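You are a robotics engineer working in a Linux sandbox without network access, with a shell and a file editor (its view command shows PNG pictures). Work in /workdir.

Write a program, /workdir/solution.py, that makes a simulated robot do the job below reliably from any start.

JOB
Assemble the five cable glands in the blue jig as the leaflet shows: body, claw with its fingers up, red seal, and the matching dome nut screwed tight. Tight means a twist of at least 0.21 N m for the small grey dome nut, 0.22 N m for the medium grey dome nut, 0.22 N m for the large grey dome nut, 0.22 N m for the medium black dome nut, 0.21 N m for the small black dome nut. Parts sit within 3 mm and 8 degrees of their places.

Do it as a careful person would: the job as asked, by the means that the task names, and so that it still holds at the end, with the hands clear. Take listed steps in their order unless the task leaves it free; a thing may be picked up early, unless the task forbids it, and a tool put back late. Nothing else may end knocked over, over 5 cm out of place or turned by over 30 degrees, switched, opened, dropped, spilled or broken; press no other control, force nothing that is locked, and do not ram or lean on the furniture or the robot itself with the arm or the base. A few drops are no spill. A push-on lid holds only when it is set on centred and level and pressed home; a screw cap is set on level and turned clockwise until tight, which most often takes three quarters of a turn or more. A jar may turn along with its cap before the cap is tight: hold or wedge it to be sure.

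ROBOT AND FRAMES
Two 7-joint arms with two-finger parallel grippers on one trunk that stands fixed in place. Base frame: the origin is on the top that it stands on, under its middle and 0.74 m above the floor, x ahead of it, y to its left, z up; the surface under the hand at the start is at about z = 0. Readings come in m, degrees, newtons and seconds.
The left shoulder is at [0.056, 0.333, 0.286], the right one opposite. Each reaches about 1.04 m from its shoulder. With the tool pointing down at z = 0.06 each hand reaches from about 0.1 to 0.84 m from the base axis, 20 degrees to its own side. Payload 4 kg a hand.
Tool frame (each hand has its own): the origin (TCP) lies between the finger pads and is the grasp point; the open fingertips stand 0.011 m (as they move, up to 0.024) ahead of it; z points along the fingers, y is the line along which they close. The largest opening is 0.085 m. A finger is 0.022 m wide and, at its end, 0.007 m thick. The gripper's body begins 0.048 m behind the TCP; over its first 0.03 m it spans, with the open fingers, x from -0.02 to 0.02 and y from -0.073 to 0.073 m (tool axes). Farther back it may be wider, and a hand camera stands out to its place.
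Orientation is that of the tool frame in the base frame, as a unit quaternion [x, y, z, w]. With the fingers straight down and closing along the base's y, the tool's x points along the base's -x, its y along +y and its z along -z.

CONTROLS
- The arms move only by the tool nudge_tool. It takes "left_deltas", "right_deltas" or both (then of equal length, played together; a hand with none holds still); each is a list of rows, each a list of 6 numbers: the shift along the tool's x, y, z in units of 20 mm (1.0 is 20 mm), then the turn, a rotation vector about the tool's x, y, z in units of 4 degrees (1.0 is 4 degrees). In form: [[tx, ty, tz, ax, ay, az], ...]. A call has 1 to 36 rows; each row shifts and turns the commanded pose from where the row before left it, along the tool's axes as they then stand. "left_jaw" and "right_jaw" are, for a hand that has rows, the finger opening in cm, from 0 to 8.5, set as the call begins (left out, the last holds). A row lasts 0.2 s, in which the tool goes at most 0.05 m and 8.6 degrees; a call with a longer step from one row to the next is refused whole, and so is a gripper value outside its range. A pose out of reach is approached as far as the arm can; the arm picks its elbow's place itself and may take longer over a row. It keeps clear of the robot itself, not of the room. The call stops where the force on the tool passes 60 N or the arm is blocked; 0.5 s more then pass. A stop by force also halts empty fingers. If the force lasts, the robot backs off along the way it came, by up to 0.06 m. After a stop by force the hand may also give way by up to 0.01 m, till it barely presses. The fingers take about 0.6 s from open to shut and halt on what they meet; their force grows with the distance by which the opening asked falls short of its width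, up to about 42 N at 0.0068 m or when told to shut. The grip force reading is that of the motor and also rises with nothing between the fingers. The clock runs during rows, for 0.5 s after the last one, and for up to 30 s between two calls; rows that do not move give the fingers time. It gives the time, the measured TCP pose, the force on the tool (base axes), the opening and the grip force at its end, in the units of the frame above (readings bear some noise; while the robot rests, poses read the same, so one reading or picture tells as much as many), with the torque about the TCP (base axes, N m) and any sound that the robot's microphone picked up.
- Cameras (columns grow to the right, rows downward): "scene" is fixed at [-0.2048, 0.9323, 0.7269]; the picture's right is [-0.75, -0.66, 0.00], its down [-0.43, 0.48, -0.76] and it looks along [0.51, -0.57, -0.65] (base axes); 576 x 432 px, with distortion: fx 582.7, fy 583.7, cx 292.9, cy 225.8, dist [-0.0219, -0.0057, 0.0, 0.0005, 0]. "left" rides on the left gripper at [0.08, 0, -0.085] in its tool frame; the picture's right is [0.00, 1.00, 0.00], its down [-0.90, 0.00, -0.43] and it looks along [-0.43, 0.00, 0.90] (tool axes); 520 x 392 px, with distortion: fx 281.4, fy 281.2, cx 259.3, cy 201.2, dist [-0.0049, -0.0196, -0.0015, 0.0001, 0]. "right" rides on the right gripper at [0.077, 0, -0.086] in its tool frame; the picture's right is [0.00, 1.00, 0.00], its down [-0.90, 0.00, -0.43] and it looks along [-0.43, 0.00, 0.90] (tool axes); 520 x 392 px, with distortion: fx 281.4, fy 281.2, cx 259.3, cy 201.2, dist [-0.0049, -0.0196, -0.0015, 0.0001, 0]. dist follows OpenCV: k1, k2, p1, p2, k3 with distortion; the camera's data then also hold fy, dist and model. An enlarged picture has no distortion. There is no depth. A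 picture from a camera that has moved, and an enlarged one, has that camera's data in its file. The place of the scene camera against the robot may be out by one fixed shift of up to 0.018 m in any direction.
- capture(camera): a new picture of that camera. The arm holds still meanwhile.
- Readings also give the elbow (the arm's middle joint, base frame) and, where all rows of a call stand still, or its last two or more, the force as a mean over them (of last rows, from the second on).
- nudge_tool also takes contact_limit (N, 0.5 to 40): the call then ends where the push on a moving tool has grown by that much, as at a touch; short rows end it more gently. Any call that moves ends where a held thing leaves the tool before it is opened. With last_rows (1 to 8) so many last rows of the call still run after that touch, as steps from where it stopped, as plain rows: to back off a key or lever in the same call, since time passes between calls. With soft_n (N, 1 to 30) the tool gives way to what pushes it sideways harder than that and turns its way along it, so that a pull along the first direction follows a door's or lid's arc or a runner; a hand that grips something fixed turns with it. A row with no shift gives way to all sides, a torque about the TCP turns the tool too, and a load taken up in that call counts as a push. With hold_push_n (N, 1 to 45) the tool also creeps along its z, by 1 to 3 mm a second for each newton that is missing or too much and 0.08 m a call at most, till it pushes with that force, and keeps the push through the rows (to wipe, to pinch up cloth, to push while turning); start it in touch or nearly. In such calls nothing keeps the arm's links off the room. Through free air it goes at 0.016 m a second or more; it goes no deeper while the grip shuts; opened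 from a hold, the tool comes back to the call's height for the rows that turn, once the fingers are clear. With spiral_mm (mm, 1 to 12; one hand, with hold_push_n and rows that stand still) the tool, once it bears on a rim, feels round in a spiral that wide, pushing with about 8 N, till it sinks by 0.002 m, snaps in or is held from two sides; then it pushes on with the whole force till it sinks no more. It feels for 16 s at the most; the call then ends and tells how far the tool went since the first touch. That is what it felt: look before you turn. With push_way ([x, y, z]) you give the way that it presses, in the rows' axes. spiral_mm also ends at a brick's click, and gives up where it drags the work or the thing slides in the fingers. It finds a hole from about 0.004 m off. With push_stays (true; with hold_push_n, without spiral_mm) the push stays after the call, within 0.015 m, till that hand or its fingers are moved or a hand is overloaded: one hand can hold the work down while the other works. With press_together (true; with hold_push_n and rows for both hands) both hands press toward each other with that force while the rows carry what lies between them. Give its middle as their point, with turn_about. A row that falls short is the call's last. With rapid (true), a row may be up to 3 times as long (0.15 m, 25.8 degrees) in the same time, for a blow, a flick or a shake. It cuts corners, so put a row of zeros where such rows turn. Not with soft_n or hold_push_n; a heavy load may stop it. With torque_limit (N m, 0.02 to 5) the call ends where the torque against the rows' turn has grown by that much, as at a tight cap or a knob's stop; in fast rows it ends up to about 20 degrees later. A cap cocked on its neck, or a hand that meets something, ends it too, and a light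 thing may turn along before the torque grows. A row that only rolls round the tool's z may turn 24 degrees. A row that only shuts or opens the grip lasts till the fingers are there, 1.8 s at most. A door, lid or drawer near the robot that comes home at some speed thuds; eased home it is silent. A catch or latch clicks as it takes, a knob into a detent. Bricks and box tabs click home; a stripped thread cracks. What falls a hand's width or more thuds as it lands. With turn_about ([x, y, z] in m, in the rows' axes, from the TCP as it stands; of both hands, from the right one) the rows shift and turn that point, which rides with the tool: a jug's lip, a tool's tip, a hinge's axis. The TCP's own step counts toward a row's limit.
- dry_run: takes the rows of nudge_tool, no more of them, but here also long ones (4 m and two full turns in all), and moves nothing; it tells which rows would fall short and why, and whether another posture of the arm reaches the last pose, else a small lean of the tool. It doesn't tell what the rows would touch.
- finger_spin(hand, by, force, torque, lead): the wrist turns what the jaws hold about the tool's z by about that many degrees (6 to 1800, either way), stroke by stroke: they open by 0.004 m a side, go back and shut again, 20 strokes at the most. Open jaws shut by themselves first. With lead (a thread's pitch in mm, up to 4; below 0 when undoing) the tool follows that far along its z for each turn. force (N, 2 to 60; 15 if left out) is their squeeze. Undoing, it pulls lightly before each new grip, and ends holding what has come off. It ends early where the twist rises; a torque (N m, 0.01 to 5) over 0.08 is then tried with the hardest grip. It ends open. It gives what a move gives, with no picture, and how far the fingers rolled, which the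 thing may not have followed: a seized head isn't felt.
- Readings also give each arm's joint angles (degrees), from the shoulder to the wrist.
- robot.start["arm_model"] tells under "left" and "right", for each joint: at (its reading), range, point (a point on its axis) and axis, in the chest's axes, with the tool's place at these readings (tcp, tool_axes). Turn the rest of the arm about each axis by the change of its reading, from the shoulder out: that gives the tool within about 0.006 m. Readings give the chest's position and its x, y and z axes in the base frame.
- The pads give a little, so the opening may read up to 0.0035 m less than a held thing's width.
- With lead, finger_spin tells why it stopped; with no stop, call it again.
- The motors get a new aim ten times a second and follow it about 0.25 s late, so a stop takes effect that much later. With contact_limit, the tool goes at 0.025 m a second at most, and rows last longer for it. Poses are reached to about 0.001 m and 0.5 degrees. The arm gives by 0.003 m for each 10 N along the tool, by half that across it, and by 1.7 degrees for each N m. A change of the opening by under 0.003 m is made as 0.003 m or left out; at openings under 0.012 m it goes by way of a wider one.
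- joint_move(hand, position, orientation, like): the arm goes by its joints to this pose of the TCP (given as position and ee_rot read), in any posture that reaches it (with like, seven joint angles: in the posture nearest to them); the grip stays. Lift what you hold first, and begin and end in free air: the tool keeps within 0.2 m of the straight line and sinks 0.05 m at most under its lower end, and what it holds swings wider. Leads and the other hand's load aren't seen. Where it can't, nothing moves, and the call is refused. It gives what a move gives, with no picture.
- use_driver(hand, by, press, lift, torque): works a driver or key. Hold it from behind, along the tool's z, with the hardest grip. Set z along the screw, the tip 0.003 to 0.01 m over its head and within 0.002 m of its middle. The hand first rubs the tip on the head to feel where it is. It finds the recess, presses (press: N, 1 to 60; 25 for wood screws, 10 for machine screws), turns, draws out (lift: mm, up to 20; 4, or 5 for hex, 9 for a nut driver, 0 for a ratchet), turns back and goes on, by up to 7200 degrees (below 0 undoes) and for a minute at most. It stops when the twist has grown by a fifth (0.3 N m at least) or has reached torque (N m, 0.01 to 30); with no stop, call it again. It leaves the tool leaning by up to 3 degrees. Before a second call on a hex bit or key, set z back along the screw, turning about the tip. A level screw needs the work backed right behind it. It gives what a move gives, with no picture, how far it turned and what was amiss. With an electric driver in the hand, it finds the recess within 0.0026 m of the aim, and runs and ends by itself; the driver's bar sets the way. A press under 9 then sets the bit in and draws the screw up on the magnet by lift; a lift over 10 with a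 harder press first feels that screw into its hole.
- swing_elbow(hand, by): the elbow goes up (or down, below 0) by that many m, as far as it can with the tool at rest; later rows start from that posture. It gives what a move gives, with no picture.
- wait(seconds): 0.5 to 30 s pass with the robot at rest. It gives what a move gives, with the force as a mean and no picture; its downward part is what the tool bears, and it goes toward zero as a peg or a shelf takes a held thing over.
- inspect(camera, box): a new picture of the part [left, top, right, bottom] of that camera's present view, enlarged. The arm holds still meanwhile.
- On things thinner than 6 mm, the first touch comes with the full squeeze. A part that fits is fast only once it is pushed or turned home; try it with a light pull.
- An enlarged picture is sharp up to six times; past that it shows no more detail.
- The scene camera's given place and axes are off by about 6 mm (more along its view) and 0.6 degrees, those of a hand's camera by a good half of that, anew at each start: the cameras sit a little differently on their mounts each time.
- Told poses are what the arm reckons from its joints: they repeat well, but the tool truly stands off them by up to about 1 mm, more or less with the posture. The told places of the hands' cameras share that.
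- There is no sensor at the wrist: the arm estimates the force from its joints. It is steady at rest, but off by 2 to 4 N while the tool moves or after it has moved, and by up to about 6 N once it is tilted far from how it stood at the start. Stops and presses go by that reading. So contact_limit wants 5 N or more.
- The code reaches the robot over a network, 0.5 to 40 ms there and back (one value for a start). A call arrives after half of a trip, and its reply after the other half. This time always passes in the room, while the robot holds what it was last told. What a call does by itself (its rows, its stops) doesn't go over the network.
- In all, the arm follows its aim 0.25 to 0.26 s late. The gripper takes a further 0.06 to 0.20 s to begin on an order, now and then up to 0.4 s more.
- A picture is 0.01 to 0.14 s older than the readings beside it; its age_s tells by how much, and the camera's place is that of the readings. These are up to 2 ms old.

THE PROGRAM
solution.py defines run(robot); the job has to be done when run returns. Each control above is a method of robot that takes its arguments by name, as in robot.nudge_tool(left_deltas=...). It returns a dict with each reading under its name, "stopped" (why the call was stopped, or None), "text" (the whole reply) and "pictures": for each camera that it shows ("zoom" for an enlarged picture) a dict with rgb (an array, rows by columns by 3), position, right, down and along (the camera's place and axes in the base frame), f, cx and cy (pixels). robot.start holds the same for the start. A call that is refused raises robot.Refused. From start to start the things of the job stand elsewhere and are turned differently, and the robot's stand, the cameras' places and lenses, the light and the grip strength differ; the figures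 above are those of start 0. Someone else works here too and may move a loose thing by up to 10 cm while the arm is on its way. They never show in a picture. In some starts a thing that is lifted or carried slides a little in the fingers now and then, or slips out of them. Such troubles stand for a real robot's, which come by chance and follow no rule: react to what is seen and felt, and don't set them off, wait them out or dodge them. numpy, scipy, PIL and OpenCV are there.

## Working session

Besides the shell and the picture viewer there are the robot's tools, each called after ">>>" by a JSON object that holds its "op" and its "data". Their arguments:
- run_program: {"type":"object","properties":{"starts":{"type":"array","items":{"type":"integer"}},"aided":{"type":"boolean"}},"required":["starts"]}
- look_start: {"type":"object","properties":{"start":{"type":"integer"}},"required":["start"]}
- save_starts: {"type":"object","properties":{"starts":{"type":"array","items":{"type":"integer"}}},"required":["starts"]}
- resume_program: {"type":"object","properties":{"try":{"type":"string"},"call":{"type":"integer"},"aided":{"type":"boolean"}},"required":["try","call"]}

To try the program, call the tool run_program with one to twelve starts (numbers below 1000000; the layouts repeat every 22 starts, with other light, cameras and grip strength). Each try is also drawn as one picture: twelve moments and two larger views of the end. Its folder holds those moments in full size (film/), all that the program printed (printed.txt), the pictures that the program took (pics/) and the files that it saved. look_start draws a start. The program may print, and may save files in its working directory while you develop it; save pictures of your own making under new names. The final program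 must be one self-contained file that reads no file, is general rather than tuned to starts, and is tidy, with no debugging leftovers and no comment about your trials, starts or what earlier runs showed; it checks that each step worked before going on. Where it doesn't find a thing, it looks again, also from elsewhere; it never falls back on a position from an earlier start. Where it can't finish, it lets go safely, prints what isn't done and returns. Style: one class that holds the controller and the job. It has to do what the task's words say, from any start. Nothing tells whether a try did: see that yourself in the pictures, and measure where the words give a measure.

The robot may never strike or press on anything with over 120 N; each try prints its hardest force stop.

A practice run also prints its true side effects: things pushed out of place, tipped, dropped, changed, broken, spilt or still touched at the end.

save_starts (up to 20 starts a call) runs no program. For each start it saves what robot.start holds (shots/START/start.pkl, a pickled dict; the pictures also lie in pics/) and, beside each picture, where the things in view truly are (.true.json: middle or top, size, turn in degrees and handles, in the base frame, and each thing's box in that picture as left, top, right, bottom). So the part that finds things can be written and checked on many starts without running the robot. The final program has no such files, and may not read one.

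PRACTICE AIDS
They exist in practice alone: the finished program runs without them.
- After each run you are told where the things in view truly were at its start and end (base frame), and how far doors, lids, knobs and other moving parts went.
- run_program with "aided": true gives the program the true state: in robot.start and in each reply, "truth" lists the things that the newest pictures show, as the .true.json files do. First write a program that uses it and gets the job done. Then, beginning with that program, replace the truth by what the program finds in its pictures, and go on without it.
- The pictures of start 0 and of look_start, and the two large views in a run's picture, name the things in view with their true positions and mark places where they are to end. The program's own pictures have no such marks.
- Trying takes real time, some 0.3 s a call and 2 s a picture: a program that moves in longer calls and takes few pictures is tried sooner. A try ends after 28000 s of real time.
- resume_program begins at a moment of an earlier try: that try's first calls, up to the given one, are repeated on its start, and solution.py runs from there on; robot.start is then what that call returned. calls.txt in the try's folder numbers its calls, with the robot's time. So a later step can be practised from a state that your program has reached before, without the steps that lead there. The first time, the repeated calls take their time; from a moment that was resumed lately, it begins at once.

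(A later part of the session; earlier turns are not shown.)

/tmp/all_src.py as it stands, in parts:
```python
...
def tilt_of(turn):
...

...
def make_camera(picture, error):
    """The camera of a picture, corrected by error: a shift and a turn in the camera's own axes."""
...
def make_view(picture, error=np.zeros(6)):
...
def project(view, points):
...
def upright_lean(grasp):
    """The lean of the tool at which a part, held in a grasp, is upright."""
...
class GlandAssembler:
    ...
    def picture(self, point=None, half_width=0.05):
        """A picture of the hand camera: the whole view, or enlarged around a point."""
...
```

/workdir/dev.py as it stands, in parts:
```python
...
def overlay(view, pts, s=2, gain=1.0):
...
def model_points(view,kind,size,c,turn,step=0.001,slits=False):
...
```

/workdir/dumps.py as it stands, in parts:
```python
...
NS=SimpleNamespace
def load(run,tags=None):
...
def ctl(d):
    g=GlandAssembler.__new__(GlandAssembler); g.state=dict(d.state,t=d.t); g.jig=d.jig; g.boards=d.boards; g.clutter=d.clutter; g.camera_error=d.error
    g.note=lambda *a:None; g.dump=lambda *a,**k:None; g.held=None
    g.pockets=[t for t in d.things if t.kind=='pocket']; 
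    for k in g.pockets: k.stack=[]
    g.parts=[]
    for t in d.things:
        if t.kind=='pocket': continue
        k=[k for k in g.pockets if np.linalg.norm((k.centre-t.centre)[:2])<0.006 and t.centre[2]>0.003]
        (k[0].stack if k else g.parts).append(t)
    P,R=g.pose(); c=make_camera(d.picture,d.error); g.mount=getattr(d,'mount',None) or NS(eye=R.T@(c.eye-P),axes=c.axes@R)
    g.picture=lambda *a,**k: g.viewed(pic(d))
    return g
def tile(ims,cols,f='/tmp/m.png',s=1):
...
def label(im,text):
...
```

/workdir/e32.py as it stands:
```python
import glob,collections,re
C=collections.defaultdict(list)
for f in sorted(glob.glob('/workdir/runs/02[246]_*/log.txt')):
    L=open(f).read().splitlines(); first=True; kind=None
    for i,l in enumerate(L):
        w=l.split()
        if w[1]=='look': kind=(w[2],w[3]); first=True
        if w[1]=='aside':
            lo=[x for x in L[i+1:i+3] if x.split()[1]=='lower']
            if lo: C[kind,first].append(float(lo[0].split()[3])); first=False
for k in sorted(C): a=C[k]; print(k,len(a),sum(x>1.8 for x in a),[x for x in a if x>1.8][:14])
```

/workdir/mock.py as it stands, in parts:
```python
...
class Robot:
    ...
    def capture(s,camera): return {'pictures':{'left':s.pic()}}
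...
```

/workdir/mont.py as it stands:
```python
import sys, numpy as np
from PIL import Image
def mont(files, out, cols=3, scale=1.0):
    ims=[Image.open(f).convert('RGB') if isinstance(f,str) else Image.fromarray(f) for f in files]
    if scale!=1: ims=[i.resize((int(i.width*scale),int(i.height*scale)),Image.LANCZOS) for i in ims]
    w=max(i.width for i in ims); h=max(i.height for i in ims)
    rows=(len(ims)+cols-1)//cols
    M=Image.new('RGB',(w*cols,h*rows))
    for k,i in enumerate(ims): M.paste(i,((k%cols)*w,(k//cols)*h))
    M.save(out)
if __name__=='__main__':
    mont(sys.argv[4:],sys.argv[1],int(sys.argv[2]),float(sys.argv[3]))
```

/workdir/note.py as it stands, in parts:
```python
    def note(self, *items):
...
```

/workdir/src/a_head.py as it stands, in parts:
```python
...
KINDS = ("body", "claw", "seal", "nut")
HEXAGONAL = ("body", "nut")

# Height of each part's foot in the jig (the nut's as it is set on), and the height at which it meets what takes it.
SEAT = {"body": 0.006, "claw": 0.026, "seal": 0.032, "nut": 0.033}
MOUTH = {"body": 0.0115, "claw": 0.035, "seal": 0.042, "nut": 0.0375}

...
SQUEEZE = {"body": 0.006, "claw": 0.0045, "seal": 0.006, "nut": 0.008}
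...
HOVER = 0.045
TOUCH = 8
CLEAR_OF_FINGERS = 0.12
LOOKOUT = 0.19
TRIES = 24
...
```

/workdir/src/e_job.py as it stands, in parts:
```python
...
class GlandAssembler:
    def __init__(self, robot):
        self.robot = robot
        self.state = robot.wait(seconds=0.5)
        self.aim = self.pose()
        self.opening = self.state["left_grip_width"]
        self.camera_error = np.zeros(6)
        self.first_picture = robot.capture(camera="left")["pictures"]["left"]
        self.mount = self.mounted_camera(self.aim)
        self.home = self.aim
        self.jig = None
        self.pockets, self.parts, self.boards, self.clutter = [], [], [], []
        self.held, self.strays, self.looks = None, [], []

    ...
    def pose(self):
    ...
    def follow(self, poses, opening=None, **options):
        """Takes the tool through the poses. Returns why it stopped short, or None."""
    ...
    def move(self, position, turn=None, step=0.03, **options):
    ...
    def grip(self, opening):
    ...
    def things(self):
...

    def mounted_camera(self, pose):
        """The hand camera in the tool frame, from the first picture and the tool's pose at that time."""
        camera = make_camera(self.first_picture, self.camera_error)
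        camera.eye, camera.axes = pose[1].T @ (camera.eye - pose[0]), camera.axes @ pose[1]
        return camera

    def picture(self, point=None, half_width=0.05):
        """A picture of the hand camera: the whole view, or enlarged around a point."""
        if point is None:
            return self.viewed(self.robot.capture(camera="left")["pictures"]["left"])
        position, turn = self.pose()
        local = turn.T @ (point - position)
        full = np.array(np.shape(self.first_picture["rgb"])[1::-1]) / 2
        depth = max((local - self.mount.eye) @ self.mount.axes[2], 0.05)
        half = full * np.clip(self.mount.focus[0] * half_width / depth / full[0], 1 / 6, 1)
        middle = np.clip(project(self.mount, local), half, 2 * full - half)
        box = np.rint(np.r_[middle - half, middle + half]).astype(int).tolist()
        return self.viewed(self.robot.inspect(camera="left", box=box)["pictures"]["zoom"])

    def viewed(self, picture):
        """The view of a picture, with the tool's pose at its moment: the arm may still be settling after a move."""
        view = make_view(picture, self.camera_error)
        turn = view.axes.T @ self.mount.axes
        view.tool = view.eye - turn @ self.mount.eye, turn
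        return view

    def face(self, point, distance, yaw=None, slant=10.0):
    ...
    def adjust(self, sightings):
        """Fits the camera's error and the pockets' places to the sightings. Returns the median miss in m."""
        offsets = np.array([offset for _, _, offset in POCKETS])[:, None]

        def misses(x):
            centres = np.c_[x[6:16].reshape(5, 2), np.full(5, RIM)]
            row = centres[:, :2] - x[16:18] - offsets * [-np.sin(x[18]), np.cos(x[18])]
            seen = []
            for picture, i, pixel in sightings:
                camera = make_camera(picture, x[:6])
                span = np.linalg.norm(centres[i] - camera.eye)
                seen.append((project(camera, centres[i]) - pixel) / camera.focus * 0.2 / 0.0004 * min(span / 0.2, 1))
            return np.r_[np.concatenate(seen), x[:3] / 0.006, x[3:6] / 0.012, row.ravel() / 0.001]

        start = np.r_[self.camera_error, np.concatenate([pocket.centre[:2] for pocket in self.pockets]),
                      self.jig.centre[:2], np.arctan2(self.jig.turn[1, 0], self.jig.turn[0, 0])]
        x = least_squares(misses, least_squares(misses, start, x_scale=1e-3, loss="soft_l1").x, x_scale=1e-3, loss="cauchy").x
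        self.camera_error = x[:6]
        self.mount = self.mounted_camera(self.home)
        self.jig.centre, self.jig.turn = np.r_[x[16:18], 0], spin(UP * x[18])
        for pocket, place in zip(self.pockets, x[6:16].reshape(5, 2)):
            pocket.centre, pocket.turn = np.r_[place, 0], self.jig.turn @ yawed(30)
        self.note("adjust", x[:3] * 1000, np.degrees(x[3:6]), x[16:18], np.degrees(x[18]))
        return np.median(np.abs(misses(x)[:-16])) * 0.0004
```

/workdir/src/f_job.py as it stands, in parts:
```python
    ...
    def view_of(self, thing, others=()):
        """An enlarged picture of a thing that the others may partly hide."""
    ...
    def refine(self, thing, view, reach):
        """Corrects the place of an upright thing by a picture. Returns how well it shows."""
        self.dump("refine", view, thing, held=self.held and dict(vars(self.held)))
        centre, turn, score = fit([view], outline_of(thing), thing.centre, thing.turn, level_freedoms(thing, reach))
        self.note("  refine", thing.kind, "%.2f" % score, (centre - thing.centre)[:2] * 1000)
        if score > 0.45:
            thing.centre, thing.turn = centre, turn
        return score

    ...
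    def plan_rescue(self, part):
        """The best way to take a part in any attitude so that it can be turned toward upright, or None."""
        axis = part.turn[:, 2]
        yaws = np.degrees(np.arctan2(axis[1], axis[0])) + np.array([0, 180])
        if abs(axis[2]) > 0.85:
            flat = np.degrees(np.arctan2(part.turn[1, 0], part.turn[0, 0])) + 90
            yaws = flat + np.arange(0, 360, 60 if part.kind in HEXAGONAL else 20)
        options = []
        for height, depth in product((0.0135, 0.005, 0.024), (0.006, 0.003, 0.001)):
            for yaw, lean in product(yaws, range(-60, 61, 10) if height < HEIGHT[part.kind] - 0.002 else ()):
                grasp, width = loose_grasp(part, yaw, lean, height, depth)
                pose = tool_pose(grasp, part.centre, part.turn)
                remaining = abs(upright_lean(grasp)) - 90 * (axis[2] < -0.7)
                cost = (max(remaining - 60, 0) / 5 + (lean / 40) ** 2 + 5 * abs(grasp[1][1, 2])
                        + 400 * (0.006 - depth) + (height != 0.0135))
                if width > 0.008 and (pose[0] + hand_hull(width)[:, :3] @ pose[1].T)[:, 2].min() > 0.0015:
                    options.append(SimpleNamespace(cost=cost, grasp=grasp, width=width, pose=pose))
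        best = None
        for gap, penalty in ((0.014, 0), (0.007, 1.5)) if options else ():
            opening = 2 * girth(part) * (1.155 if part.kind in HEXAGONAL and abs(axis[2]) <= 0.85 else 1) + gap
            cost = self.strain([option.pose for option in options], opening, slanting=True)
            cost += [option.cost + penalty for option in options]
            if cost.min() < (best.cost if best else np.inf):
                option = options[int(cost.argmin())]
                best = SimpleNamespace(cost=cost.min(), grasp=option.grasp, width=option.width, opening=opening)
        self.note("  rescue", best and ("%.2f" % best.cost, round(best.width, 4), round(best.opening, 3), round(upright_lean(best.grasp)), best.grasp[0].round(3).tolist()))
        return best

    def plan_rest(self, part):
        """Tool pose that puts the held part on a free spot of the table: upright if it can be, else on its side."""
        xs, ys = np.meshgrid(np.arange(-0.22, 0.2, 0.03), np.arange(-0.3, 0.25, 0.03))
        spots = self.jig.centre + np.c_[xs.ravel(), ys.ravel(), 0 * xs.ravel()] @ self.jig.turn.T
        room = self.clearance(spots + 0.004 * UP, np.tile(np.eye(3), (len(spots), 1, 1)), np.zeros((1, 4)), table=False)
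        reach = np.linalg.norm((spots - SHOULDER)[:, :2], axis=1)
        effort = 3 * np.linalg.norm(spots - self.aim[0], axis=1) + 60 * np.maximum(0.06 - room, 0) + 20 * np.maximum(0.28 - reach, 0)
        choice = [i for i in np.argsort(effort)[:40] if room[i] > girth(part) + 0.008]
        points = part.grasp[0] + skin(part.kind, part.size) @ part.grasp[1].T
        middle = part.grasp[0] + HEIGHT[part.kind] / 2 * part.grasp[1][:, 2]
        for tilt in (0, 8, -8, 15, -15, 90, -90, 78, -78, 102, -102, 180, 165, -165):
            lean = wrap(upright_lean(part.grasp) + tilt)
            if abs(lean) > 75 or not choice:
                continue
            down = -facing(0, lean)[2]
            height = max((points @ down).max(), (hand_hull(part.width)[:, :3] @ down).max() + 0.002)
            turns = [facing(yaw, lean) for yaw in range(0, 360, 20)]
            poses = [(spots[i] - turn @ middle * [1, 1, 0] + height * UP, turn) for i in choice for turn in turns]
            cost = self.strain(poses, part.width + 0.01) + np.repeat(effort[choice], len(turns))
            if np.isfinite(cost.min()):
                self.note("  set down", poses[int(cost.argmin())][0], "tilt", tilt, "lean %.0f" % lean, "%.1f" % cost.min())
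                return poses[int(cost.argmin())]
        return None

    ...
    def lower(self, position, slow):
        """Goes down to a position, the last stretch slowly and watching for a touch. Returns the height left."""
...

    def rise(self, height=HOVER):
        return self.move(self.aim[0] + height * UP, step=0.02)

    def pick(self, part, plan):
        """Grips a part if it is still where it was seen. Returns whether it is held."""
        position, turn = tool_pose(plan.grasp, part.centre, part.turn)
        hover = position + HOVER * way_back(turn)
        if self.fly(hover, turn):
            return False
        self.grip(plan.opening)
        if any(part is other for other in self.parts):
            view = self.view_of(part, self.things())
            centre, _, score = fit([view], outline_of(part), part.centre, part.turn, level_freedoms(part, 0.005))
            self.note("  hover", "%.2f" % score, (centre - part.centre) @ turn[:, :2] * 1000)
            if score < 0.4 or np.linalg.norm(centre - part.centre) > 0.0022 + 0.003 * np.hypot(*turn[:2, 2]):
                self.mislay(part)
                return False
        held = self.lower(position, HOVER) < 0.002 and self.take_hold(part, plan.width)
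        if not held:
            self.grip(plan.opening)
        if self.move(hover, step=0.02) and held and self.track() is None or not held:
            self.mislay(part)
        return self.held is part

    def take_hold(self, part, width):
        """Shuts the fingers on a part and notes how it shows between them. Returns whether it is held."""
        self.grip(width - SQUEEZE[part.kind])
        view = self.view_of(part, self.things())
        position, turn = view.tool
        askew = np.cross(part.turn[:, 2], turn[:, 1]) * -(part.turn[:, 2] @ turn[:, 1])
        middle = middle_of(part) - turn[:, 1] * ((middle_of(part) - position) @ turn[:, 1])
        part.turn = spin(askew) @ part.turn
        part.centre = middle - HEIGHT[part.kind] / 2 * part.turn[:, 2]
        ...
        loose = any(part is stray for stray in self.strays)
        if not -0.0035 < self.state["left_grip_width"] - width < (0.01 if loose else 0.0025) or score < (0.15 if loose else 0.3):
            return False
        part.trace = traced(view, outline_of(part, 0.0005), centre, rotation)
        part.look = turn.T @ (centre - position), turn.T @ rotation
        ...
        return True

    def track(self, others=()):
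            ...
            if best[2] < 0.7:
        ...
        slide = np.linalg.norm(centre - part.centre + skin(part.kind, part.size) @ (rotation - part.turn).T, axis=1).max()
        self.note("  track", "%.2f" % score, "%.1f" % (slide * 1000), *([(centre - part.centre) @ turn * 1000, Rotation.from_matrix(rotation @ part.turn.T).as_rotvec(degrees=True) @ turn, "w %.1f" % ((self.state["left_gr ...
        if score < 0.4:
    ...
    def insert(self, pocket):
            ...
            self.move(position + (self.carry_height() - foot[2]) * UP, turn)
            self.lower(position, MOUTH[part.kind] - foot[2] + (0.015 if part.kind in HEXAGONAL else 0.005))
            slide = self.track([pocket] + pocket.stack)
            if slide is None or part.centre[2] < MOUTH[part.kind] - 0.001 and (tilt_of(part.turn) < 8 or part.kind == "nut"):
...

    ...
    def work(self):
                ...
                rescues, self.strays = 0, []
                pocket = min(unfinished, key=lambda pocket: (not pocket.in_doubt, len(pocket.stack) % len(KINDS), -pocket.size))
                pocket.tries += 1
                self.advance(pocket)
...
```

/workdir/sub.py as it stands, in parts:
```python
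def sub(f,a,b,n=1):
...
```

```bash
cd /workdir; cat dev.py; cat > e36.py <<'E'
from dumps import *
# raw mount per (reading, picture) pair; and settling between consecutive pictures with no move in between
for run in sys.argv[1:]:
    D=load(run); M=[]; S=[]
    for a,b in zip(D,D[1:]):
        if a.t==b.t:
            S.append((a.tag,b.tag,np.linalg.norm(np.array(a.picture['position'])-b.picture['position'])*1000,a.picture.get('age_s')))
    import collections
    C=collections.defaultdict(list)
    for a,b,x,age in S: C[a,b].append(x)
    print(run,{k:(len(v),np.round(np.quantile(v,[.5,.9,1]),2).tolist()) for k,v in C.items()})
    A=collections.defaultdict(list)
    for d in D:
        P=np.array(d.state['left_position']); R=Rotation.from_quat(d.state['left_ee_rot']).as_matrix()
        c=make_camera(d.picture,np.zeros(6))
        A[d.tag].append(np.r_[R.T@(c.eye-P)*1000,Rotation.from_matrix(c.axes@R).as_rotvec(degrees=True)])
    for k,a in A.items(): print('   ',k,len(a),np.mean(a,0).round(2),np.std(a,0).round(2))
E
python3 e36.py 026_start22 026_start27 026_start28; ls runs | tail -20
```

```text
import glob, json, re, os, sys
import numpy as np
from PIL import Image
open('/tmp/all_src.py','w').write(''.join(open(f).read() for f in sorted(glob.glob('/workdir/src/[a-f]_*.py')))); exec(compile(open('/tmp/all_src.py').read(), '/tmp/all_src.py', 'exec'))
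def loadpic(f):
    p=json.load(open(f.replace('.png','.json'))); p['rgb']=np.array(Image.open(f).convert('RGB')); return p
def truth(s):
    out=[]
    for f in glob.glob(f'/workdir/shots/{s%22}/pics/*.true.json'):
        for t in json.load(open(f))['things']:
            n=t['name']
            if not any(k in n for k in ('gland body','claw','seal','dome nut')): continue
            kind='body' if 'body' in n else 'claw' if 'claw' in n else 'seal' if 'seal' in n else 'nut'
            c=np.array(t['centre'][:2])
            if any(np.linalg.norm(c-o.xy)<0.005 for o in out): continue
            out.append(SimpleNamespace(kind=kind,size=['small','medium','large'].index(n.split()[0]),black='black' in n,xy=c,yaw=t['yaw']))
    return out
def overlay(view, pts, s=2, gain=1.0):
    im=cv2.resize(np.clip(view.rgb*gain,0,255).astype('u1'),None,fx=s,fy=s,interpolation=cv2.INTER_CUBIC)
    cols=[(0,255,0),(255,255,0),(0,255,255),(255,0,255),(255,128,0)]
    for i,C in enumerate(pts):
        for u in (project(view,C)+0.5)*s-0.5:
            if np.all(np.abs(u)<5000): cv2.circle(im,(int(round(u[0])),int(round(u[1]))),1,cols[i%5],-1)
    return im
def model_points(view,kind,size,c,turn,step=0.001,slits=False):
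    return c+contour(kind,size,turn.T@(view.eye-c),step,slits)[0]@turn.T
from mont import mont
026_start22 {('track', 'refine'): (17, [0.14, 0.49, 1.01])}
    survey 9 [ 77.03  -0.33 -87.13  20.02  19.99 -88.35] [0.38 0.26 0.09 0.05 0.05 0.05]
    refine 48 [ 77.14  -0.39 -87.01  20.02  19.99 -88.37] [0.39 0.32 0.19 0.07 0.06 0.05]
    grip 77 [ 76.87  -0.   -87.22  20.02  20.01 -88.37] [0.29 0.37 0.21 0.04 0.06 0.04]
    track 56 [ 76.79  -0.41 -86.97  20.01  19.96 -88.38] [0.46 0.3  0.27 0.05 0.06 0.04]
    seated 16 [ 76.82  -0.49 -87.11  20.    19.97 -88.4 ] [0.26 0.16 0.19 0.06 0.05 0.05]
    close 144 [ 76.88   0.11 -87.05  19.99  20.   -88.36] [0.5  0.48 0.19 0.06 0.05 0.05]
    examine 16 [ 76.98  -0.43 -87.01  20.02  19.97 -88.37] [0.37 0.26 0.08 0.05 0.07 0.05]
026_start27 {('track', 'refine'): (67, [0.17, 0.3, 1.02])}
    survey 9 [ 76.54   0.16 -87.04  19.98  20.04 -88.37] [0.28 0.31 0.22 0.1  0.07 0.03]
    refine 114 [ 76.32   0.13 -86.97  20.01  20.07 -88.36] [0.31 0.38 0.24 0.09 0.07 0.04]
    close 231 [ 76.5   -0.18 -87.07  19.96  20.   -88.37] [0.35 0.4  0.17 0.07 0.09 0.05]
    grip 94 [ 7.626e+01 -4.000e-02 -8.693e+01  1.997e+01  2.004e+01 -8.835e+01] [0.38 0.43 0.25 0.06 0.08 0.05]
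    track 278 [ 76.63   0.2  -86.84  20.01  20.04 -88.36] [0.73 0.42 0.31 0.08 0.07 0.05]
    seated 28 [ 76.11   0.13 -86.97  19.99  20.07 -88.35] [0.22 0.39 0.2  0.05 0.06 0.04]
    examine 53 [ 7.646e+01  5.000e-02 -8.710e+01  1.998e+01  2.007e+01 -8.836e+01] [0.25 0.25 0.18 0.07 0.06 0.05]
026_start28 {('track', 'refine'): (8, [0.26, 0.37, 0.46])}
    survey 9 [ 76.92   0.32 -86.83  20.01  20.03 -88.36] [0.42 0.26 0.17 0.08 0.07 0.05]
    refine 23 [ 76.8    0.31 -86.76  20.04  20.06 -88.32] [0.35 0.26 0.24 0.1  0.11 0.05]
    grip 56 [ 76.61   0.23 -86.85  20.01  20.   -88.33] [0.37 0.31 0.21 0.08 0.06 0.05]
    track 99 [ 76.93   0.27 -86.57  20.02  20.03 -88.32] [0.6  0.25 0.39 0.07 0.07 0.05]
    close 147 [ 76.56   0.15 -86.78  19.99  20.01 -88.34] [0.38 0.37 0.19 0.08 0.08 0.05]
    examine 50 [ 76.83   0.33 -86.79  20.01  20.05 -88.33] [0.35 0.2  0.16 0.07 0.07 0.05]
    seated 8 [ 76.57   0.5  -86.76  20.01  20.05 -88.32] [0.15 0.12 0.14 0.04 0.03 0.03]
021_start20
021_start9
022_start11
022_start13
022_start15
022_start9
023_start11
024_start23
024_start24
024_start25
024_start29
024_start30
024_start33
024_start34
024_start38
025_start29
026_start22
026_start26
026_start27
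026_start28
```

```bash
cd /workdir; sed -i 's/02\[246\]_\*/02[24]_*/' e32.py; python3 e32.py; cat sm.sh; cat ev.py; cat mock.py | head -120
```

```text
(('body', '0'), False) 1 1 [2.8]
(('body', '0'), True) 28 2 [3.2, 3.2]
(('body', '1'), False) 1 1 [2.2]
(('body', '1'), True) 24 1 [2.6]
(('body', '2'), True) 12 0 []
(('claw', '0'), True) 23 0 []
(('claw', '1'), True) 23 0 []
(('claw', '2'), True) 12 0 []
(('nut', '0'), True) 20 0 []
(('nut', '1'), True) 23 0 []
(('nut', '2'), True) 12 0 []
(('seal', '0'), True) 21 0 []
(('seal', '1'), True) 24 0 []
(('seal', '2'), True) 12 0 []
#!/bin/sh
for d in runs/$1_start*; do echo "$(basename $d): tight $(grep -c 'TIGHT.*True$' $d/log.txt) fail $(grep -c 'STEP.*False$' $d/log.txt) setdown $(grep -c 'set down' $d/log.txt) mislaid $(grep -c MISLAID $d/log.txt) slips $(grep -c 'left the tool' $d/log.txt) rescue $(grep -c rescue $d/log.txt) t $(tail -1 $d/log.txt | cut -d' ' -f1)"; done
import sys,re
for run in sys.argv[1:]:
    print('=====',run); out=''
    for l in open(f'/workdir/runs/{run}/log.txt'):
        w=l.split(); t=w[0]
        if w[1]=='DROP': out+=f'\n{t} {w[2]}{w[3]}{"b"*(w[4]=="True")}:'
        elif w[1]=='examine': out+=' E'
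        elif w[1]=='pinned': out+=' P(%s,%s,%s)'%(w[-4],w[-3],w[-1])
        elif w[1]=='rescue': out+=' R' if w[2]!='None' else ' R-none'
        elif w[1]=='set': out+=' S'+w[w.index('tilt')+1]
        elif w[1]=='RECOVERED': out+=f' OK@{t}'
        elif w[1]=='GAVE': out+=f' GAVEUP@{t}'
        elif w[1]=='MISLAID' : out+=' m'+(w[2][0]+w[3])+('!' if 'left the tool' in l else '')
        elif w[1]=='survey': out+=' survey'
    print(out)
"""Kinematic stand-in for the robot with vision replaced by the truth; only for catching logic errors."""
import sys, json, glob, time, os, traceback
import numpy as np
from types import SimpleNamespace as NS
from scipy.spatial.transform import Rotation as Rot
import dev
S={}; exec(compile(open('/workdir/solution.py').read(),'/workdir/solution.py','exec'),S); globals().update({k:v for k,v in S.items() if not k.startswith('__')})
JIG=json.load(open('/workdir/jigs.json'))
def layout(s):
    J=np.r_[JIG[str(s)],0]; P=[NS(kind=t.kind,size=t.size,black=t.black,centre=np.r_[t.xy,0],turn=yawed(t.yaw)) for t in dev.truth(s)]
    if os.path.exists(f'/workdir/layouts/{s}.json'):
        P=[NS(kind=k,size=z,black=b,centre=np.r_[x,y,0],turn=yawed(a)) for k,z,b,x,y,a in json.load(open(f'/workdir/layouts/{s}.json'))]
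    rng=np.random.default_rng(s)
    for kind in HEIGHT:
        need=[(z,b and kind in HEXAGONAL) for z,b,_ in POCKETS]
        for p in P:
            if p.kind==kind: need.remove((p.size,p.black))
        for z,b in need:
            while True:
                c=J+[rng.uniform(-0.25,0.16),rng.uniform(-0.28,0.28),0]
                if (abs(c-J)[0]>0.08 or abs(c-J)[1]>0.24) and all(np.linalg.norm(c-p.centre)>0.06 for p in P) and robot_gap(c[None])[0]>0.04: break
            P.append(NS(kind=kind,size=z,black=b,centre=c,turn=yawed(rng.uniform(0,60))))
    return J,P
class Robot:
    class Refused(Exception): pass
    def __init__(s,start):
        s.J,s.parts=layout(start); s.p=np.array([0.2067,0.7817,0.306]); s.R=facing(180); s.w=0.085; s.t=0; s.held=None; s.calls=0; s.pics=0; s.nut=None; s.start={}
    def reply(s,stopped=None):
        s.calls+=1
        q,c=joints_for(s.p[None],s.R[None])
        return {'t':s.t,'left_position':s.p.tolist(),'left_ee_rot':Rot.from_matrix(s.R).as_quat().tolist(),'left_grip_width':s.w,'left_gripper_force':20,'left_joint angles':q[0].tolist(),'stopped':stopped,'left_contact_force':[0,0,0],'left_ft_torque':[0,0,0],'text':''}
    def wait(s,seconds): s.t+=seconds; return s.reply()
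    def pic(s):
        s.pics+=1; s.t+=0.3
        return dict(rgb=np.zeros((392,520,3),'u1')[:392,:520],position=s.p+s.R@[0.08,0,-0.085],right=s.R[:,1],down=s.R@[-0.903,0,-0.43],along=s.R@[-0.43,0,0.903],f=281.4,cx=259.3,cy=201.2)
    def capture(s,camera): return {'pictures':{'left':s.pic()}}
    def inspect(s,camera,box):
        assert 0<=box[0]<box[2]<=520 and 0<=box[1]<box[3]<=392, box
        p=s.pic(); k=520/(box[2]-box[0]); p.update(f=281.4*k,cx=(259.3-box[0])*k,cy=(201.2-box[1])*k); return {'pictures':{'zoom':p}}
    def sync(s):
        if s.held: s.held.centre,s.held.turn=s.p+s.R@s.g[0],s.R@s.g[1]
    def joint_move(s,hand,position,orientation,like):
        s.t+=2.5
        if hand=='left': s.p,s.R=np.array(position),Rot.from_quat(orientation).as_matrix(); s.sync(); assert np.isfinite(joints_for(s.p[None],s.R[None])[1][0]),'unreachable'
        return s.reply()
    def nudge_tool(s,left_deltas,left_jaw=None,contact_limit=None,torque_limit=None,hold_push_n=None):
        assert 1<=len(left_deltas)<=36; s.t+=0.5
        if left_jaw is not None:
            w=left_jaw/100; assert 0<=w<=0.085; s.t+=0.6
            if w>s.w:
                if s.held:
                    p=s.held; on=abs(p.centre-s.J)[0]<0.01 and abs(p.centre-s.J)[1]<0.17
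                    p.centre=p.centre*[1,1,0]+UP*(SEAT[p.kind] if on else 0)
                s.held=None; s.w=w
            else:
                tip=s.p+s.R[:,2]*0.02; near=[p for p in s.parts if np.linalg.norm(p.centre+UP*(TIP[p.kind]+0.004)-tip)<0.016 and w<grip_width(p)]
                if near:
                    s.held=p=max(near,key=grip_width); s.w=grip_width(p); s.g=s.R.T@(p.centre-s.p),s.R.T@p.turn
                else: s.w=w
        for r in np.array(left_deltas):
            d,a=r[:3]*0.02,r[3:]*4
            assert np.linalg.norm(d)<=0.05 and np.linalg.norm(a)<=(24 if np.abs(r[:5]).max()<1e-5 else 8.6),r
            s.p=s.p+s.R@d; s.R=s.R@spin(np.radians(a)); s.t+=max(0.2,np.linalg.norm(d)/0.025 if contact_limit else 0); s.sync()
            if not np.isfinite(joints_for(s.p[None],s.R[None])[1][0]): print('   out of reach',s.p.round(3),joints_for(s.p[None],s.R[None])[0].round())
            if torque_limit and s.held:
                s.held.turned=getattr(s.held,'turned',0)+np.linalg.norm(a)
                if s.held.turned>1465: return s.reply('twist')
        return s.reply()
def play(start):
    r=Robot(start); G=S['GlandAssembler']
    def view(picture,error=np.zeros(6)):
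        v=make_camera(picture,error); v.picture=picture; v.rgb=picture['rgb']; v.hidden=lambda p:0; return v
    S['make_view']=view
    S['fit']=lambda views,outline,centre,turn,freedoms:(views[0].hidden(centre[None]+[[0,0,0.01]]),(centre.copy(),turn.copy(),0.8))[1]
    S['traced']=lambda *a:None
    S['find_plate']=lambda v:NS(centre=r.J,turn=np.eye(3))
    S['find_parts']=lambda v:[NS(kind=p.kind,size=p.size,black=p.black,centre=p.centre.copy(),turn=p.turn.copy(),score=0.8,evidence=3,whole=True,distance=np.linalg.norm(v.eye-p.centre)) for p in r.parts if p.centre[2]<0.001 and in_picture(v,project(v,p.centre[None]),25)[0]]
    S['find_furniture']=lambda *a:([(np.array([0.208,-0.208,-1]),np.array([0.41,0.235,0.27])),(np.array([0.176,-0.6,-1]),np.array([0.38,-0.358,0.27]))],[(r.J[:2]+[-0.018,-0.378],0.077,0.03)])
    if os.path.exists('log.txt'): os.remove('log.txt')
    t=time.time(); S['run'](r); L=open('log.txt').read()
    print(start,'placed',sum(p.centre[2]>0.001 for p in r.parts),'tight',sum(getattr(p,'turned',0)>1465 for p in r.parts),'t',round(r.t),'calls',r.calls,'pics',r.pics,'staged',L.count('set down'),'cpu',round(time.time()-t),[l for l in L.split('\n') if 'MISLAID' in l or 'joints' in l],flush=True)
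if __name__=='__main__':
    os.makedirs('/tmp/mock%s'%sys.argv[1],exist_ok=True); os.chdir('/tmp/mock%s'%sys.argv[1])
    for a in sys.argv[1:]:
        try: play(int(a))
        except Exception: print(a,traceback.format_exc()[-900:])
```

```bash
cd /workdir; cat sub.py; grep -h -A8 ' rescue (' runs/026_*/log.txt | grep -E 'rescue|grip' | paste - - 2>/dev/null | head -0; python3 - <<'E'
import glob,re,collections,numpy as np
C=collections.defaultdict(list)
for f in sorted(glob.glob('/workdir/runs/02[246]_*/log.txt')):
    kind=None
    for l in open(f):
        w=l.split()
        if w[1]=='look': kind=(w[2],w[3])
        if w[1]=='rescue': kind=None
        if w[1]=='grip' and kind: C[kind].append((float(w[2]),float(w[3])))
for k in sorted(C): a=np.array(C[k]); print(k,len(a),np.quantile(a[:,0],[0,.1,.5,.9,1]).round(1),np.quantile(a[:,1],[0,.1,.5,.9,1]).round(1))
E
grep -h -E ' rescue \(|grip|MISLAID' runs/026_start22/log.txt | head -60
```

```text
def sub(f,a,b,n=1):
    s=open(f).read(); assert s.count(a)>=1,(f,a); assert n is None or s.count(a)==n,(f,a,s.count(a)); open(f,'w').write(s.replace(a,b))
('body', '0') 56 [-0.9 -0.8 -0.8 -0.4 -0.3] [15.8 17.1 19.8 23.7 25.7]
('body', '1') 46 [-1.2 -1.  -0.9 -0.6 -0.5] [15.6 16.3 19.3 21.1 25.9]
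('body', '2') 19 [-0.9 -0.7 -0.5  0.   0.1] [15.7 16.9 20.  25.  26.6]
('claw', '0') 53 [-1.3 -1.1 -0.7 -0.4 -0.3] [15.6 16.5 18.2 20.9 21.3]
('claw', '1') 45 [-1.4 -1.2 -0.7 -0.5 -0.5] [15.6 16.5 18.1 19.9 20.9]
('claw', '2') 18 [-1.8 -1.5 -0.7 -0.6 -0.5] [ 4.5 12.3 17.8 19.8 20.4]
('nut', '0') 28 [-0.3 -0.2 -0.1  0.2  0.3] [20.6 24.2 26.9 38.1 43.6]
('nut', '1') 38 [-0.2 -0.2  0.   0.2  0.3] [20.2 24.3 26.4 34.4 43.3]
('nut', '2') 16 [-0.2 -0.   0.   0.2  0.2] [20.5 22.9 27.8 35.  43.5]
('seal', '0') 44 [-5.7 -1.3 -1.2 -0.8 -0.7] [ 0.  12.8 15.3 17.8 24.7]
('seal', '1') 46 [-1.9 -1.8 -1.4 -1.  -0.9] [11.  12.  14.6 16.8 20.8]
('seal', '2') 19 [-1.8 -1.8 -1.6 -1.4 -1.3] [10.4 11.4 13.5 16.9 20. ]
81   grip -0.9 18.4 0.60 [-0.387, 0.824]
100   grip -1.0 18.1 0.74 [-0.52, 0.719]
104   MISLAID body 1 [0.194, 0.579, 0.06] None
137   grip -0.6 18.5 0.74 [-0.304, 0.763]
176   grip -1.0 19.1 0.67 [-0.569, 0.758]
195   grip -1.0 18.7 0.66 [-0.226, 0.787]
228   grip -0.8 18.5 0.51 [-0.498, 0.821]
232   MISLAID body 0 [0.284, 0.539, 0.061] None
352   grip -0.4 18.4 0.69 [-0.518, 0.864]
373   grip -1.4 18.9 0.53 [-0.502, 0.718]
377   MISLAID claw 2 [0.328, 0.48, 0.061] None
564   grip -1.0 18.7 0.55 [-1.48, 0.82]
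581   grip -1.0 18.9 0.61 [-0.501, 0.787]
600   grip -0.6 18.3 0.54 [-1.68, 0.76]
627   grip -0.4 18.2 0.48 [-1.05, 0.78]
648   grip -1.8 11.6 0.69 [-1.69, 0.74]
652   MISLAID seal 2 [0.255, 0.419, 0.069] None
678   rescue ('0.65', 0.039, 0.053, -39, [0.009, 0.001, 0.027])
690   grip -1.4 11.1 0.42 [0.44, -1.32]
702   MISLAID seal 2 [0.404, 0.431, 0.004] None
724   grip -1.8 10.5 0.70 [-0.893, 0.687]
742   grip -1.0 12.1 0.63 [-0.627, 0.775]
746   MISLAID seal 1 [0.29, 0.632, 0.072] None
761   rescue ('2.05', 0.029, 0.043, 151, [-0.002, -0.0, 0.013])
771   grip -5.4 1.0 0.43 [1.32, 0.91]
774   MISLAID seal 1 [0.181, 0.572, 0.018] None
781   rescue ('3.06', np.float64(0.026), 0.043, 150, [-0.003, -0.0, 0.017])
790   grip -4.0 4.2 0.60 [-0.544, 0.764]
792   MISLAID seal 1 [0.18, 0.571, 0.017] None
800   rescue ('3.07', np.float64(0.028), 0.043, 150, [-0.003, -0.0, 0.017])
809   grip -5.6 0.0 0.52 [-0.087, 0.724]
811   MISLAID seal 1 [0.179, 0.571, 0.017] None
818   rescue ('3.07', np.float64(0.0259), 0.043, 150, [-0.002, -0.0, 0.017])
828   grip -3.9 5.5 0.57 [-1.35, 0.74]
830   MISLAID seal 1 [0.178, 0.571, 0.016] None
837   rescue ('3.13', np.float64(0.0259), 0.043, 150, [-0.002, -0.0, 0.017])
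846   grip -4.3 3.7 0.55 [-0.883, 0.605]
848   MISLAID seal 1 [0.178, 0.571, 0.017] None
855   rescue ('3.06', np.float64(0.028), 0.043, 150, [-0.003, -0.0, 0.017])
865   grip -5.6 0.1 0.55 [-0.06, 1.01]
867   MISLAID seal 1 [0.179, 0.571, 0.017] None
874   rescue ('3.05', np.float64(0.028), 0.043, 150, [-0.003, -0.0, 0.017])
883   grip -5.6 0.0 0.55 [-0.285, 0.769]
885   MISLAID seal 1 [0.178, 0.571, 0.017] None
892   rescue ('3.04', np.float64(0.0259), 0.043, 150, [-0.003, -0.0, 0.017])
902   grip -3.9 5.5 0.57 [-1.58, 0.72]
904   MISLAID seal 1 [0.178, 0.571, 0.016] None
917   grip -1.0 11.5 0.59 [-2.37, 0.55]
936   grip -1.8 11.9 0.69 [-0.643, 0.71]
995   MISLAID seal 1 [0.18, 0.573, 0.0] None
1001   rescue ('3.20', np.float64(0.0281), 0.043, 150, [-0.002, -0.0, 0.017])
1011   grip -5.7 0.1 0.51 [-0.6, 0.98]
1013   MISLAID seal 1 [0.177, 0.57, 0.016] None
1020   rescue ('3.14', np.float64(0.028), 0.043, 150, [-0.003, -0.0, 0.017])
1030   grip -5.6 0.1 0.52 [-0.31, 0.32]
1033   MISLAID seal 1 [0.177, 0.57, 0.017] None
1040   rescue ('3.07', np.float64(0.0259), 0.043, 150, [-0.003, -0.0, 0.017])
1050   grip -4.3 6.2 0.67 [-1.11, 0.63]
1052   MISLAID seal 1 [0.176, 0.57, 0.016] None
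1059   rescue ('3.02', np.float64(0.0269), 0.043, 150, [-0.003, -0.0, 0.017])
```

```bash
cd /workdir; cp -r src src_026; python3 - <<'E'
from sub import sub
e='src/e_job.py'; f='src/f_job.py'
sub(e,'''        self.camera_error = np.zeros(6)
        self.first_picture = robot.capture(camera="left")["pictures"]["left"]
        self.mount = self.mounted_camera(self.aim)
        self.home = self.aim
''','''        self.camera_error, self.mountings = np.zeros(6), []
        self.lens = robot.capture(camera="left")["pictures"]["left"]
        self.viewed(self.lens)
''')
sub(e,'''    def mounted_camera(self, pose):
        """The hand camera in the tool frame, from the first picture and the tool's pose at that time."""
        camera = make_camera(self.first_picture, self.camera_error)
        camera.eye, camera.axes = pose[1].T @ (camera.eye - pose[0]), camera.axes @ pose[1]
        return camera
''','''    @property
    def mount(self):
        """The hand camera in the tool frame, as the mean over all pictures so far."""
        placing = dict(zip(("position", "right", "down", "along"), np.mean(self.mountings, axis=0)))
        return make_camera({**self.lens, **placing}, self.camera_error)
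''')
sub(e,'self.first_picture["rgb"]','self.lens["rgb"]')
sub(e,'''        """The view of a picture, with the tool's pose at its moment: the arm may still be settling after a move."""
        view = make_view(picture, self.camera_error)
''','''        """The view of a picture, with the tool's pose at its moment, which is finer than a reading."""
        position, turn = self.pose()
        self.mountings.append(np.array([picture["position"] - position, picture["right"], picture["down"], picture["along"]]) @ turn)
        view = make_view(picture, self.camera_error)
''')
sub(e,'''        view.tool = view.eye - turn @ self.mount.eye, turn
''','''        view.tool = view.eye - turn @ self.mount.eye, turn
        self.off = (view.tool[0] - self.aim[0]) @ turn * 1000  # DEV
''')
sub(e,'''        self.mount = self.mounted_camera(self.home)
''','')
# grip
sub(f,'''        self.grip(width - SQUEEZE[part.kind])
        view = self.view_of(part, self.things())
''','''        for further in (0, 0.0035, 0.007, 0.0105):
            self.grip(width - SQUEEZE[part.kind] - further)
            if self.state["left_gripper_force"] > FIRM:
                break
        view = self.view_of(part, self.things())
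''')
sub(f,'''        if not -0.0035 < self.state["left_grip_width"] - width < (0.01 if loose else 0.0025) or score < (0.15 if loose else 0.3):
            return False
''','''        as_expected = abs(self.state["left_grip_width"] - width) < (0.012 if loose else 0.003) and score > (0.15 if loose else 0.3)
        if not as_expected or self.state["left_gripper_force"] < FIRM:
            return False
''')
sub('src/a_head.py','TOUCH = 8\n','TOUCH = 8\nFIRM = 8\n')
# rest
sub(f,'''        for tilt in (0, 8, -8, 15, -15, 90, -90, 78, -78, 102, -102, 180, 165, -165):
''','''        for tilt in sorted(range(-176, 177, 8), key=abs):
''')
sub(f,'"""Tool pose that puts the held part on a free spot of the table: upright if it can be, else on its side."""','"""Tool pose that puts the held part on a free spot of the table, as near upright as it can be."""')
sub(f,'''                remaining = abs(upright_lean(grasp)) - 90 * (axis[2] < -0.7)
                cost = (max(remaining - 60, 0) / 5 + (lean / 40) ** 2 + 5 * abs(grasp[1][1, 2])
''','''                remaining = max(upright_lean(grasp) - 65, -upright_lean(grasp) - 45, 0)
                cost = (remaining / 5 + (lean / 40) ** 2 + 5 * abs(grasp[1][1, 2])
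''')
# order
sub(f,'''                pocket = min(unfinished, key=lambda pocket: (not pocket.in_doubt, len(pocket.stack) % len(KINDS), -pocket.size))
''','''                pocket = min(unfinished, key=lambda pocket: (not pocket.in_doubt, ROUND[len(pocket.stack)], -pocket.size, -len(pocket.stack)))
''')
sub('src/a_head.py','''HEXAGONAL = ("body", "nut")
''','''HEXAGONAL = ("body", "nut")

# The round in which a gland with so many parts is served. Open glands are sealed from large to small.
ROUND = (0, 1, 1, 2, 0)
''')
sub('src/a_head.py','MOUTH = {"body": 0.0115,','MOUTH = {"body": 0.0128,')
# feel in
sub(f,'''            self.lower(position, MOUTH[part.kind] - foot[2] + (0.015 if part.kind in HEXAGONAL else 0.005))
''','''            left = self.lower(position, MOUTH[part.kind] - foot[2] + (0.015 if part.kind in HEXAGONAL else 0.005))
            if abs(foot[2] + left - MOUTH[part.kind]) < 0.0025:
                self.feel_in()
''')
sub(f,'''    def rise(self, height=HOVER):''','''    def feel_in(self):
        """Feels round with the held part on a rim until it sinks in."""
        before = self.pose()[0]  # DEV
        self.follow([], hold_push_n=TOUCH, spiral_mm=3, push_way=(-self.aim[1][2]).tolist())
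        self.aim = self.pose()
        self.note("  feel", (self.aim[0] - before) * 1000, self.state["left_contact_force"], self.state["stopped"], self.state["text"][:300])

    def rise(self, height=HOVER):''')
sub(f,'''self.note("  hover", "%.2f" % score, (centre - part.centre) @ turn[:, :2] * 1000)''','''self.note("  hover", "%.2f" % score, (centre - part.centre) @ turn[:, :2] * 1000, "off", self.off)''')
sub(f,'''self.note("  refine", thing.kind, "%.2f" % score, (centre - thing.centre)[:2] * 1000)''','''self.note("  refine", thing.kind, "%.2f" % score, (centre - thing.centre)[:2] * 1000, "off", self.off)''')
sub(f,'''self.note("  track", "%.2f" % score, "%.1f" % (slide * 1000), *(''','''self.note("  track", "%.2f" % score, "%.1f" % (slide * 1000), "off", self.off, *(''')
sub('dumps.py',"g.mount=getattr(d,'mount',None) or NS(eye=R.T@(c.eye-P),axes=c.axes@R)","m=getattr(d,'mount',None) or NS(eye=R.T@(c.eye-P),axes=c.axes@R); g.__class__=type('G',(GlandAssembler,),dict(mount=m)); g.mountings=[]; g.aim=(P,R)")
sub('mock.py','hold_push_n=None):','hold_push_n=None,spiral_mm=None,push_way=None):')
E
cat e23.py; cat e31.py
```

```text
from dumps import *
run=sys.argv[1]; ims=[]
D=load(run,('grip','track','refine','seated'))
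for a in sys.argv[2:]:
    tag,t=a.split(':'); d=min((d for d in D if d.tag==tag),key=lambda d:abs(d.t-float(t)))
    g=ctl(d); v=g.picture(); p=NS(**d.part)
    if d.tag=='grip': c,r,_=d.fitted
    else: c,r=p.centre,p.turn
    pts=[model_points(v,p.kind,p.size,c,r,0.0015)]
    if d.tag=='track' and d.others:
        k=d.others[-1]; pts.append(model_points(v,k[0],k[1],k[2],k[3],0.0015))
    u=((project(v,(c+0.012*r[:,2])[None])[0])*2).astype(int); im=np.pad(overlay(v,pts,2,1.3),((300,300),(300,300),(0,0)))
    ims.append(label(im[u[1]+40:u[1]+560,u[0]+40:u[0]+560],'%s %.0f'%(d.tag,d.t)))
tile(ims,3,s=1)
from dumps import *
import time
for run,t in (('024_start38',497),('024_start38',452),('024_start38',204),('024_start23',None)):
    D=load(run,('examine','close'))
    i=0 if t is None else min(range(len(D)),key=lambda i:abs(D[i].t-t)); d=D[i]
    g=ctl(d); part=NS(**d.part); g.note=lambda *a:print(*a); g.face=lambda *a,**k:True; g.fly=lambda *a:None; g.aim=g.pose()
    seq=iter(D[i:]); g.picture=lambda *a,**k:g.viewed(pic(next(seq)))
    for k in g.pockets: k.black=k.black
    t0=time.time()
    print(run,d.t,g.examine(part,NS(pose=g.aim,point=middle_of(part)*[1,1,0],view=None)),time.time()-t0)
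v=g.viewed(pic(d)); print(g.unexplained_view(part,part.centre,0.1,v).unexplained.mean())
```

```bash
cd /workdir; cat > e37.py <<'E'
from dumps import *
kind=sys.argv[1]; lo,hi=map(float,sys.argv[2].split('-')); ims=[]; seen=[]
for run in sys.argv[3:]:
    for d in load(run,('close',)):
        if d.part['kind']!=kind or not d.best: continue
        c,r,s=d.best[0]
        if not lo<=tilt_of(r)<=hi or s<0.45: continue
        if sum(np.linalg.norm(c-o)<0.01 for o in seen)>=2: continue
        seen.append(c)
        g=ctl(d); v=g.picture(); p=NS(**d.part)
        pts=[model_points(v,p.kind,p.size,c,r,0.0025,True)]
        u=((project(v,(c+0.012*r[:,2])[None])[0])*2).astype(int); im=np.pad(overlay(v,pts,2,1.5),((300,300),(300,300),(0,0)))
        ims.append(label(im[u[1]+40:u[1]+560,u[0]+40:u[0]+560],'%s %.0f %d %.2f t%.0f'%(run[-2:],d.t,p.size,s,tilt_of(r))))
print(len(ims)); tile(ims[:12],4,s=0.8)
E
python3 e37.py body 150-180 026_start22 026_start26 026_start27 026_start28
```

```text
27
```

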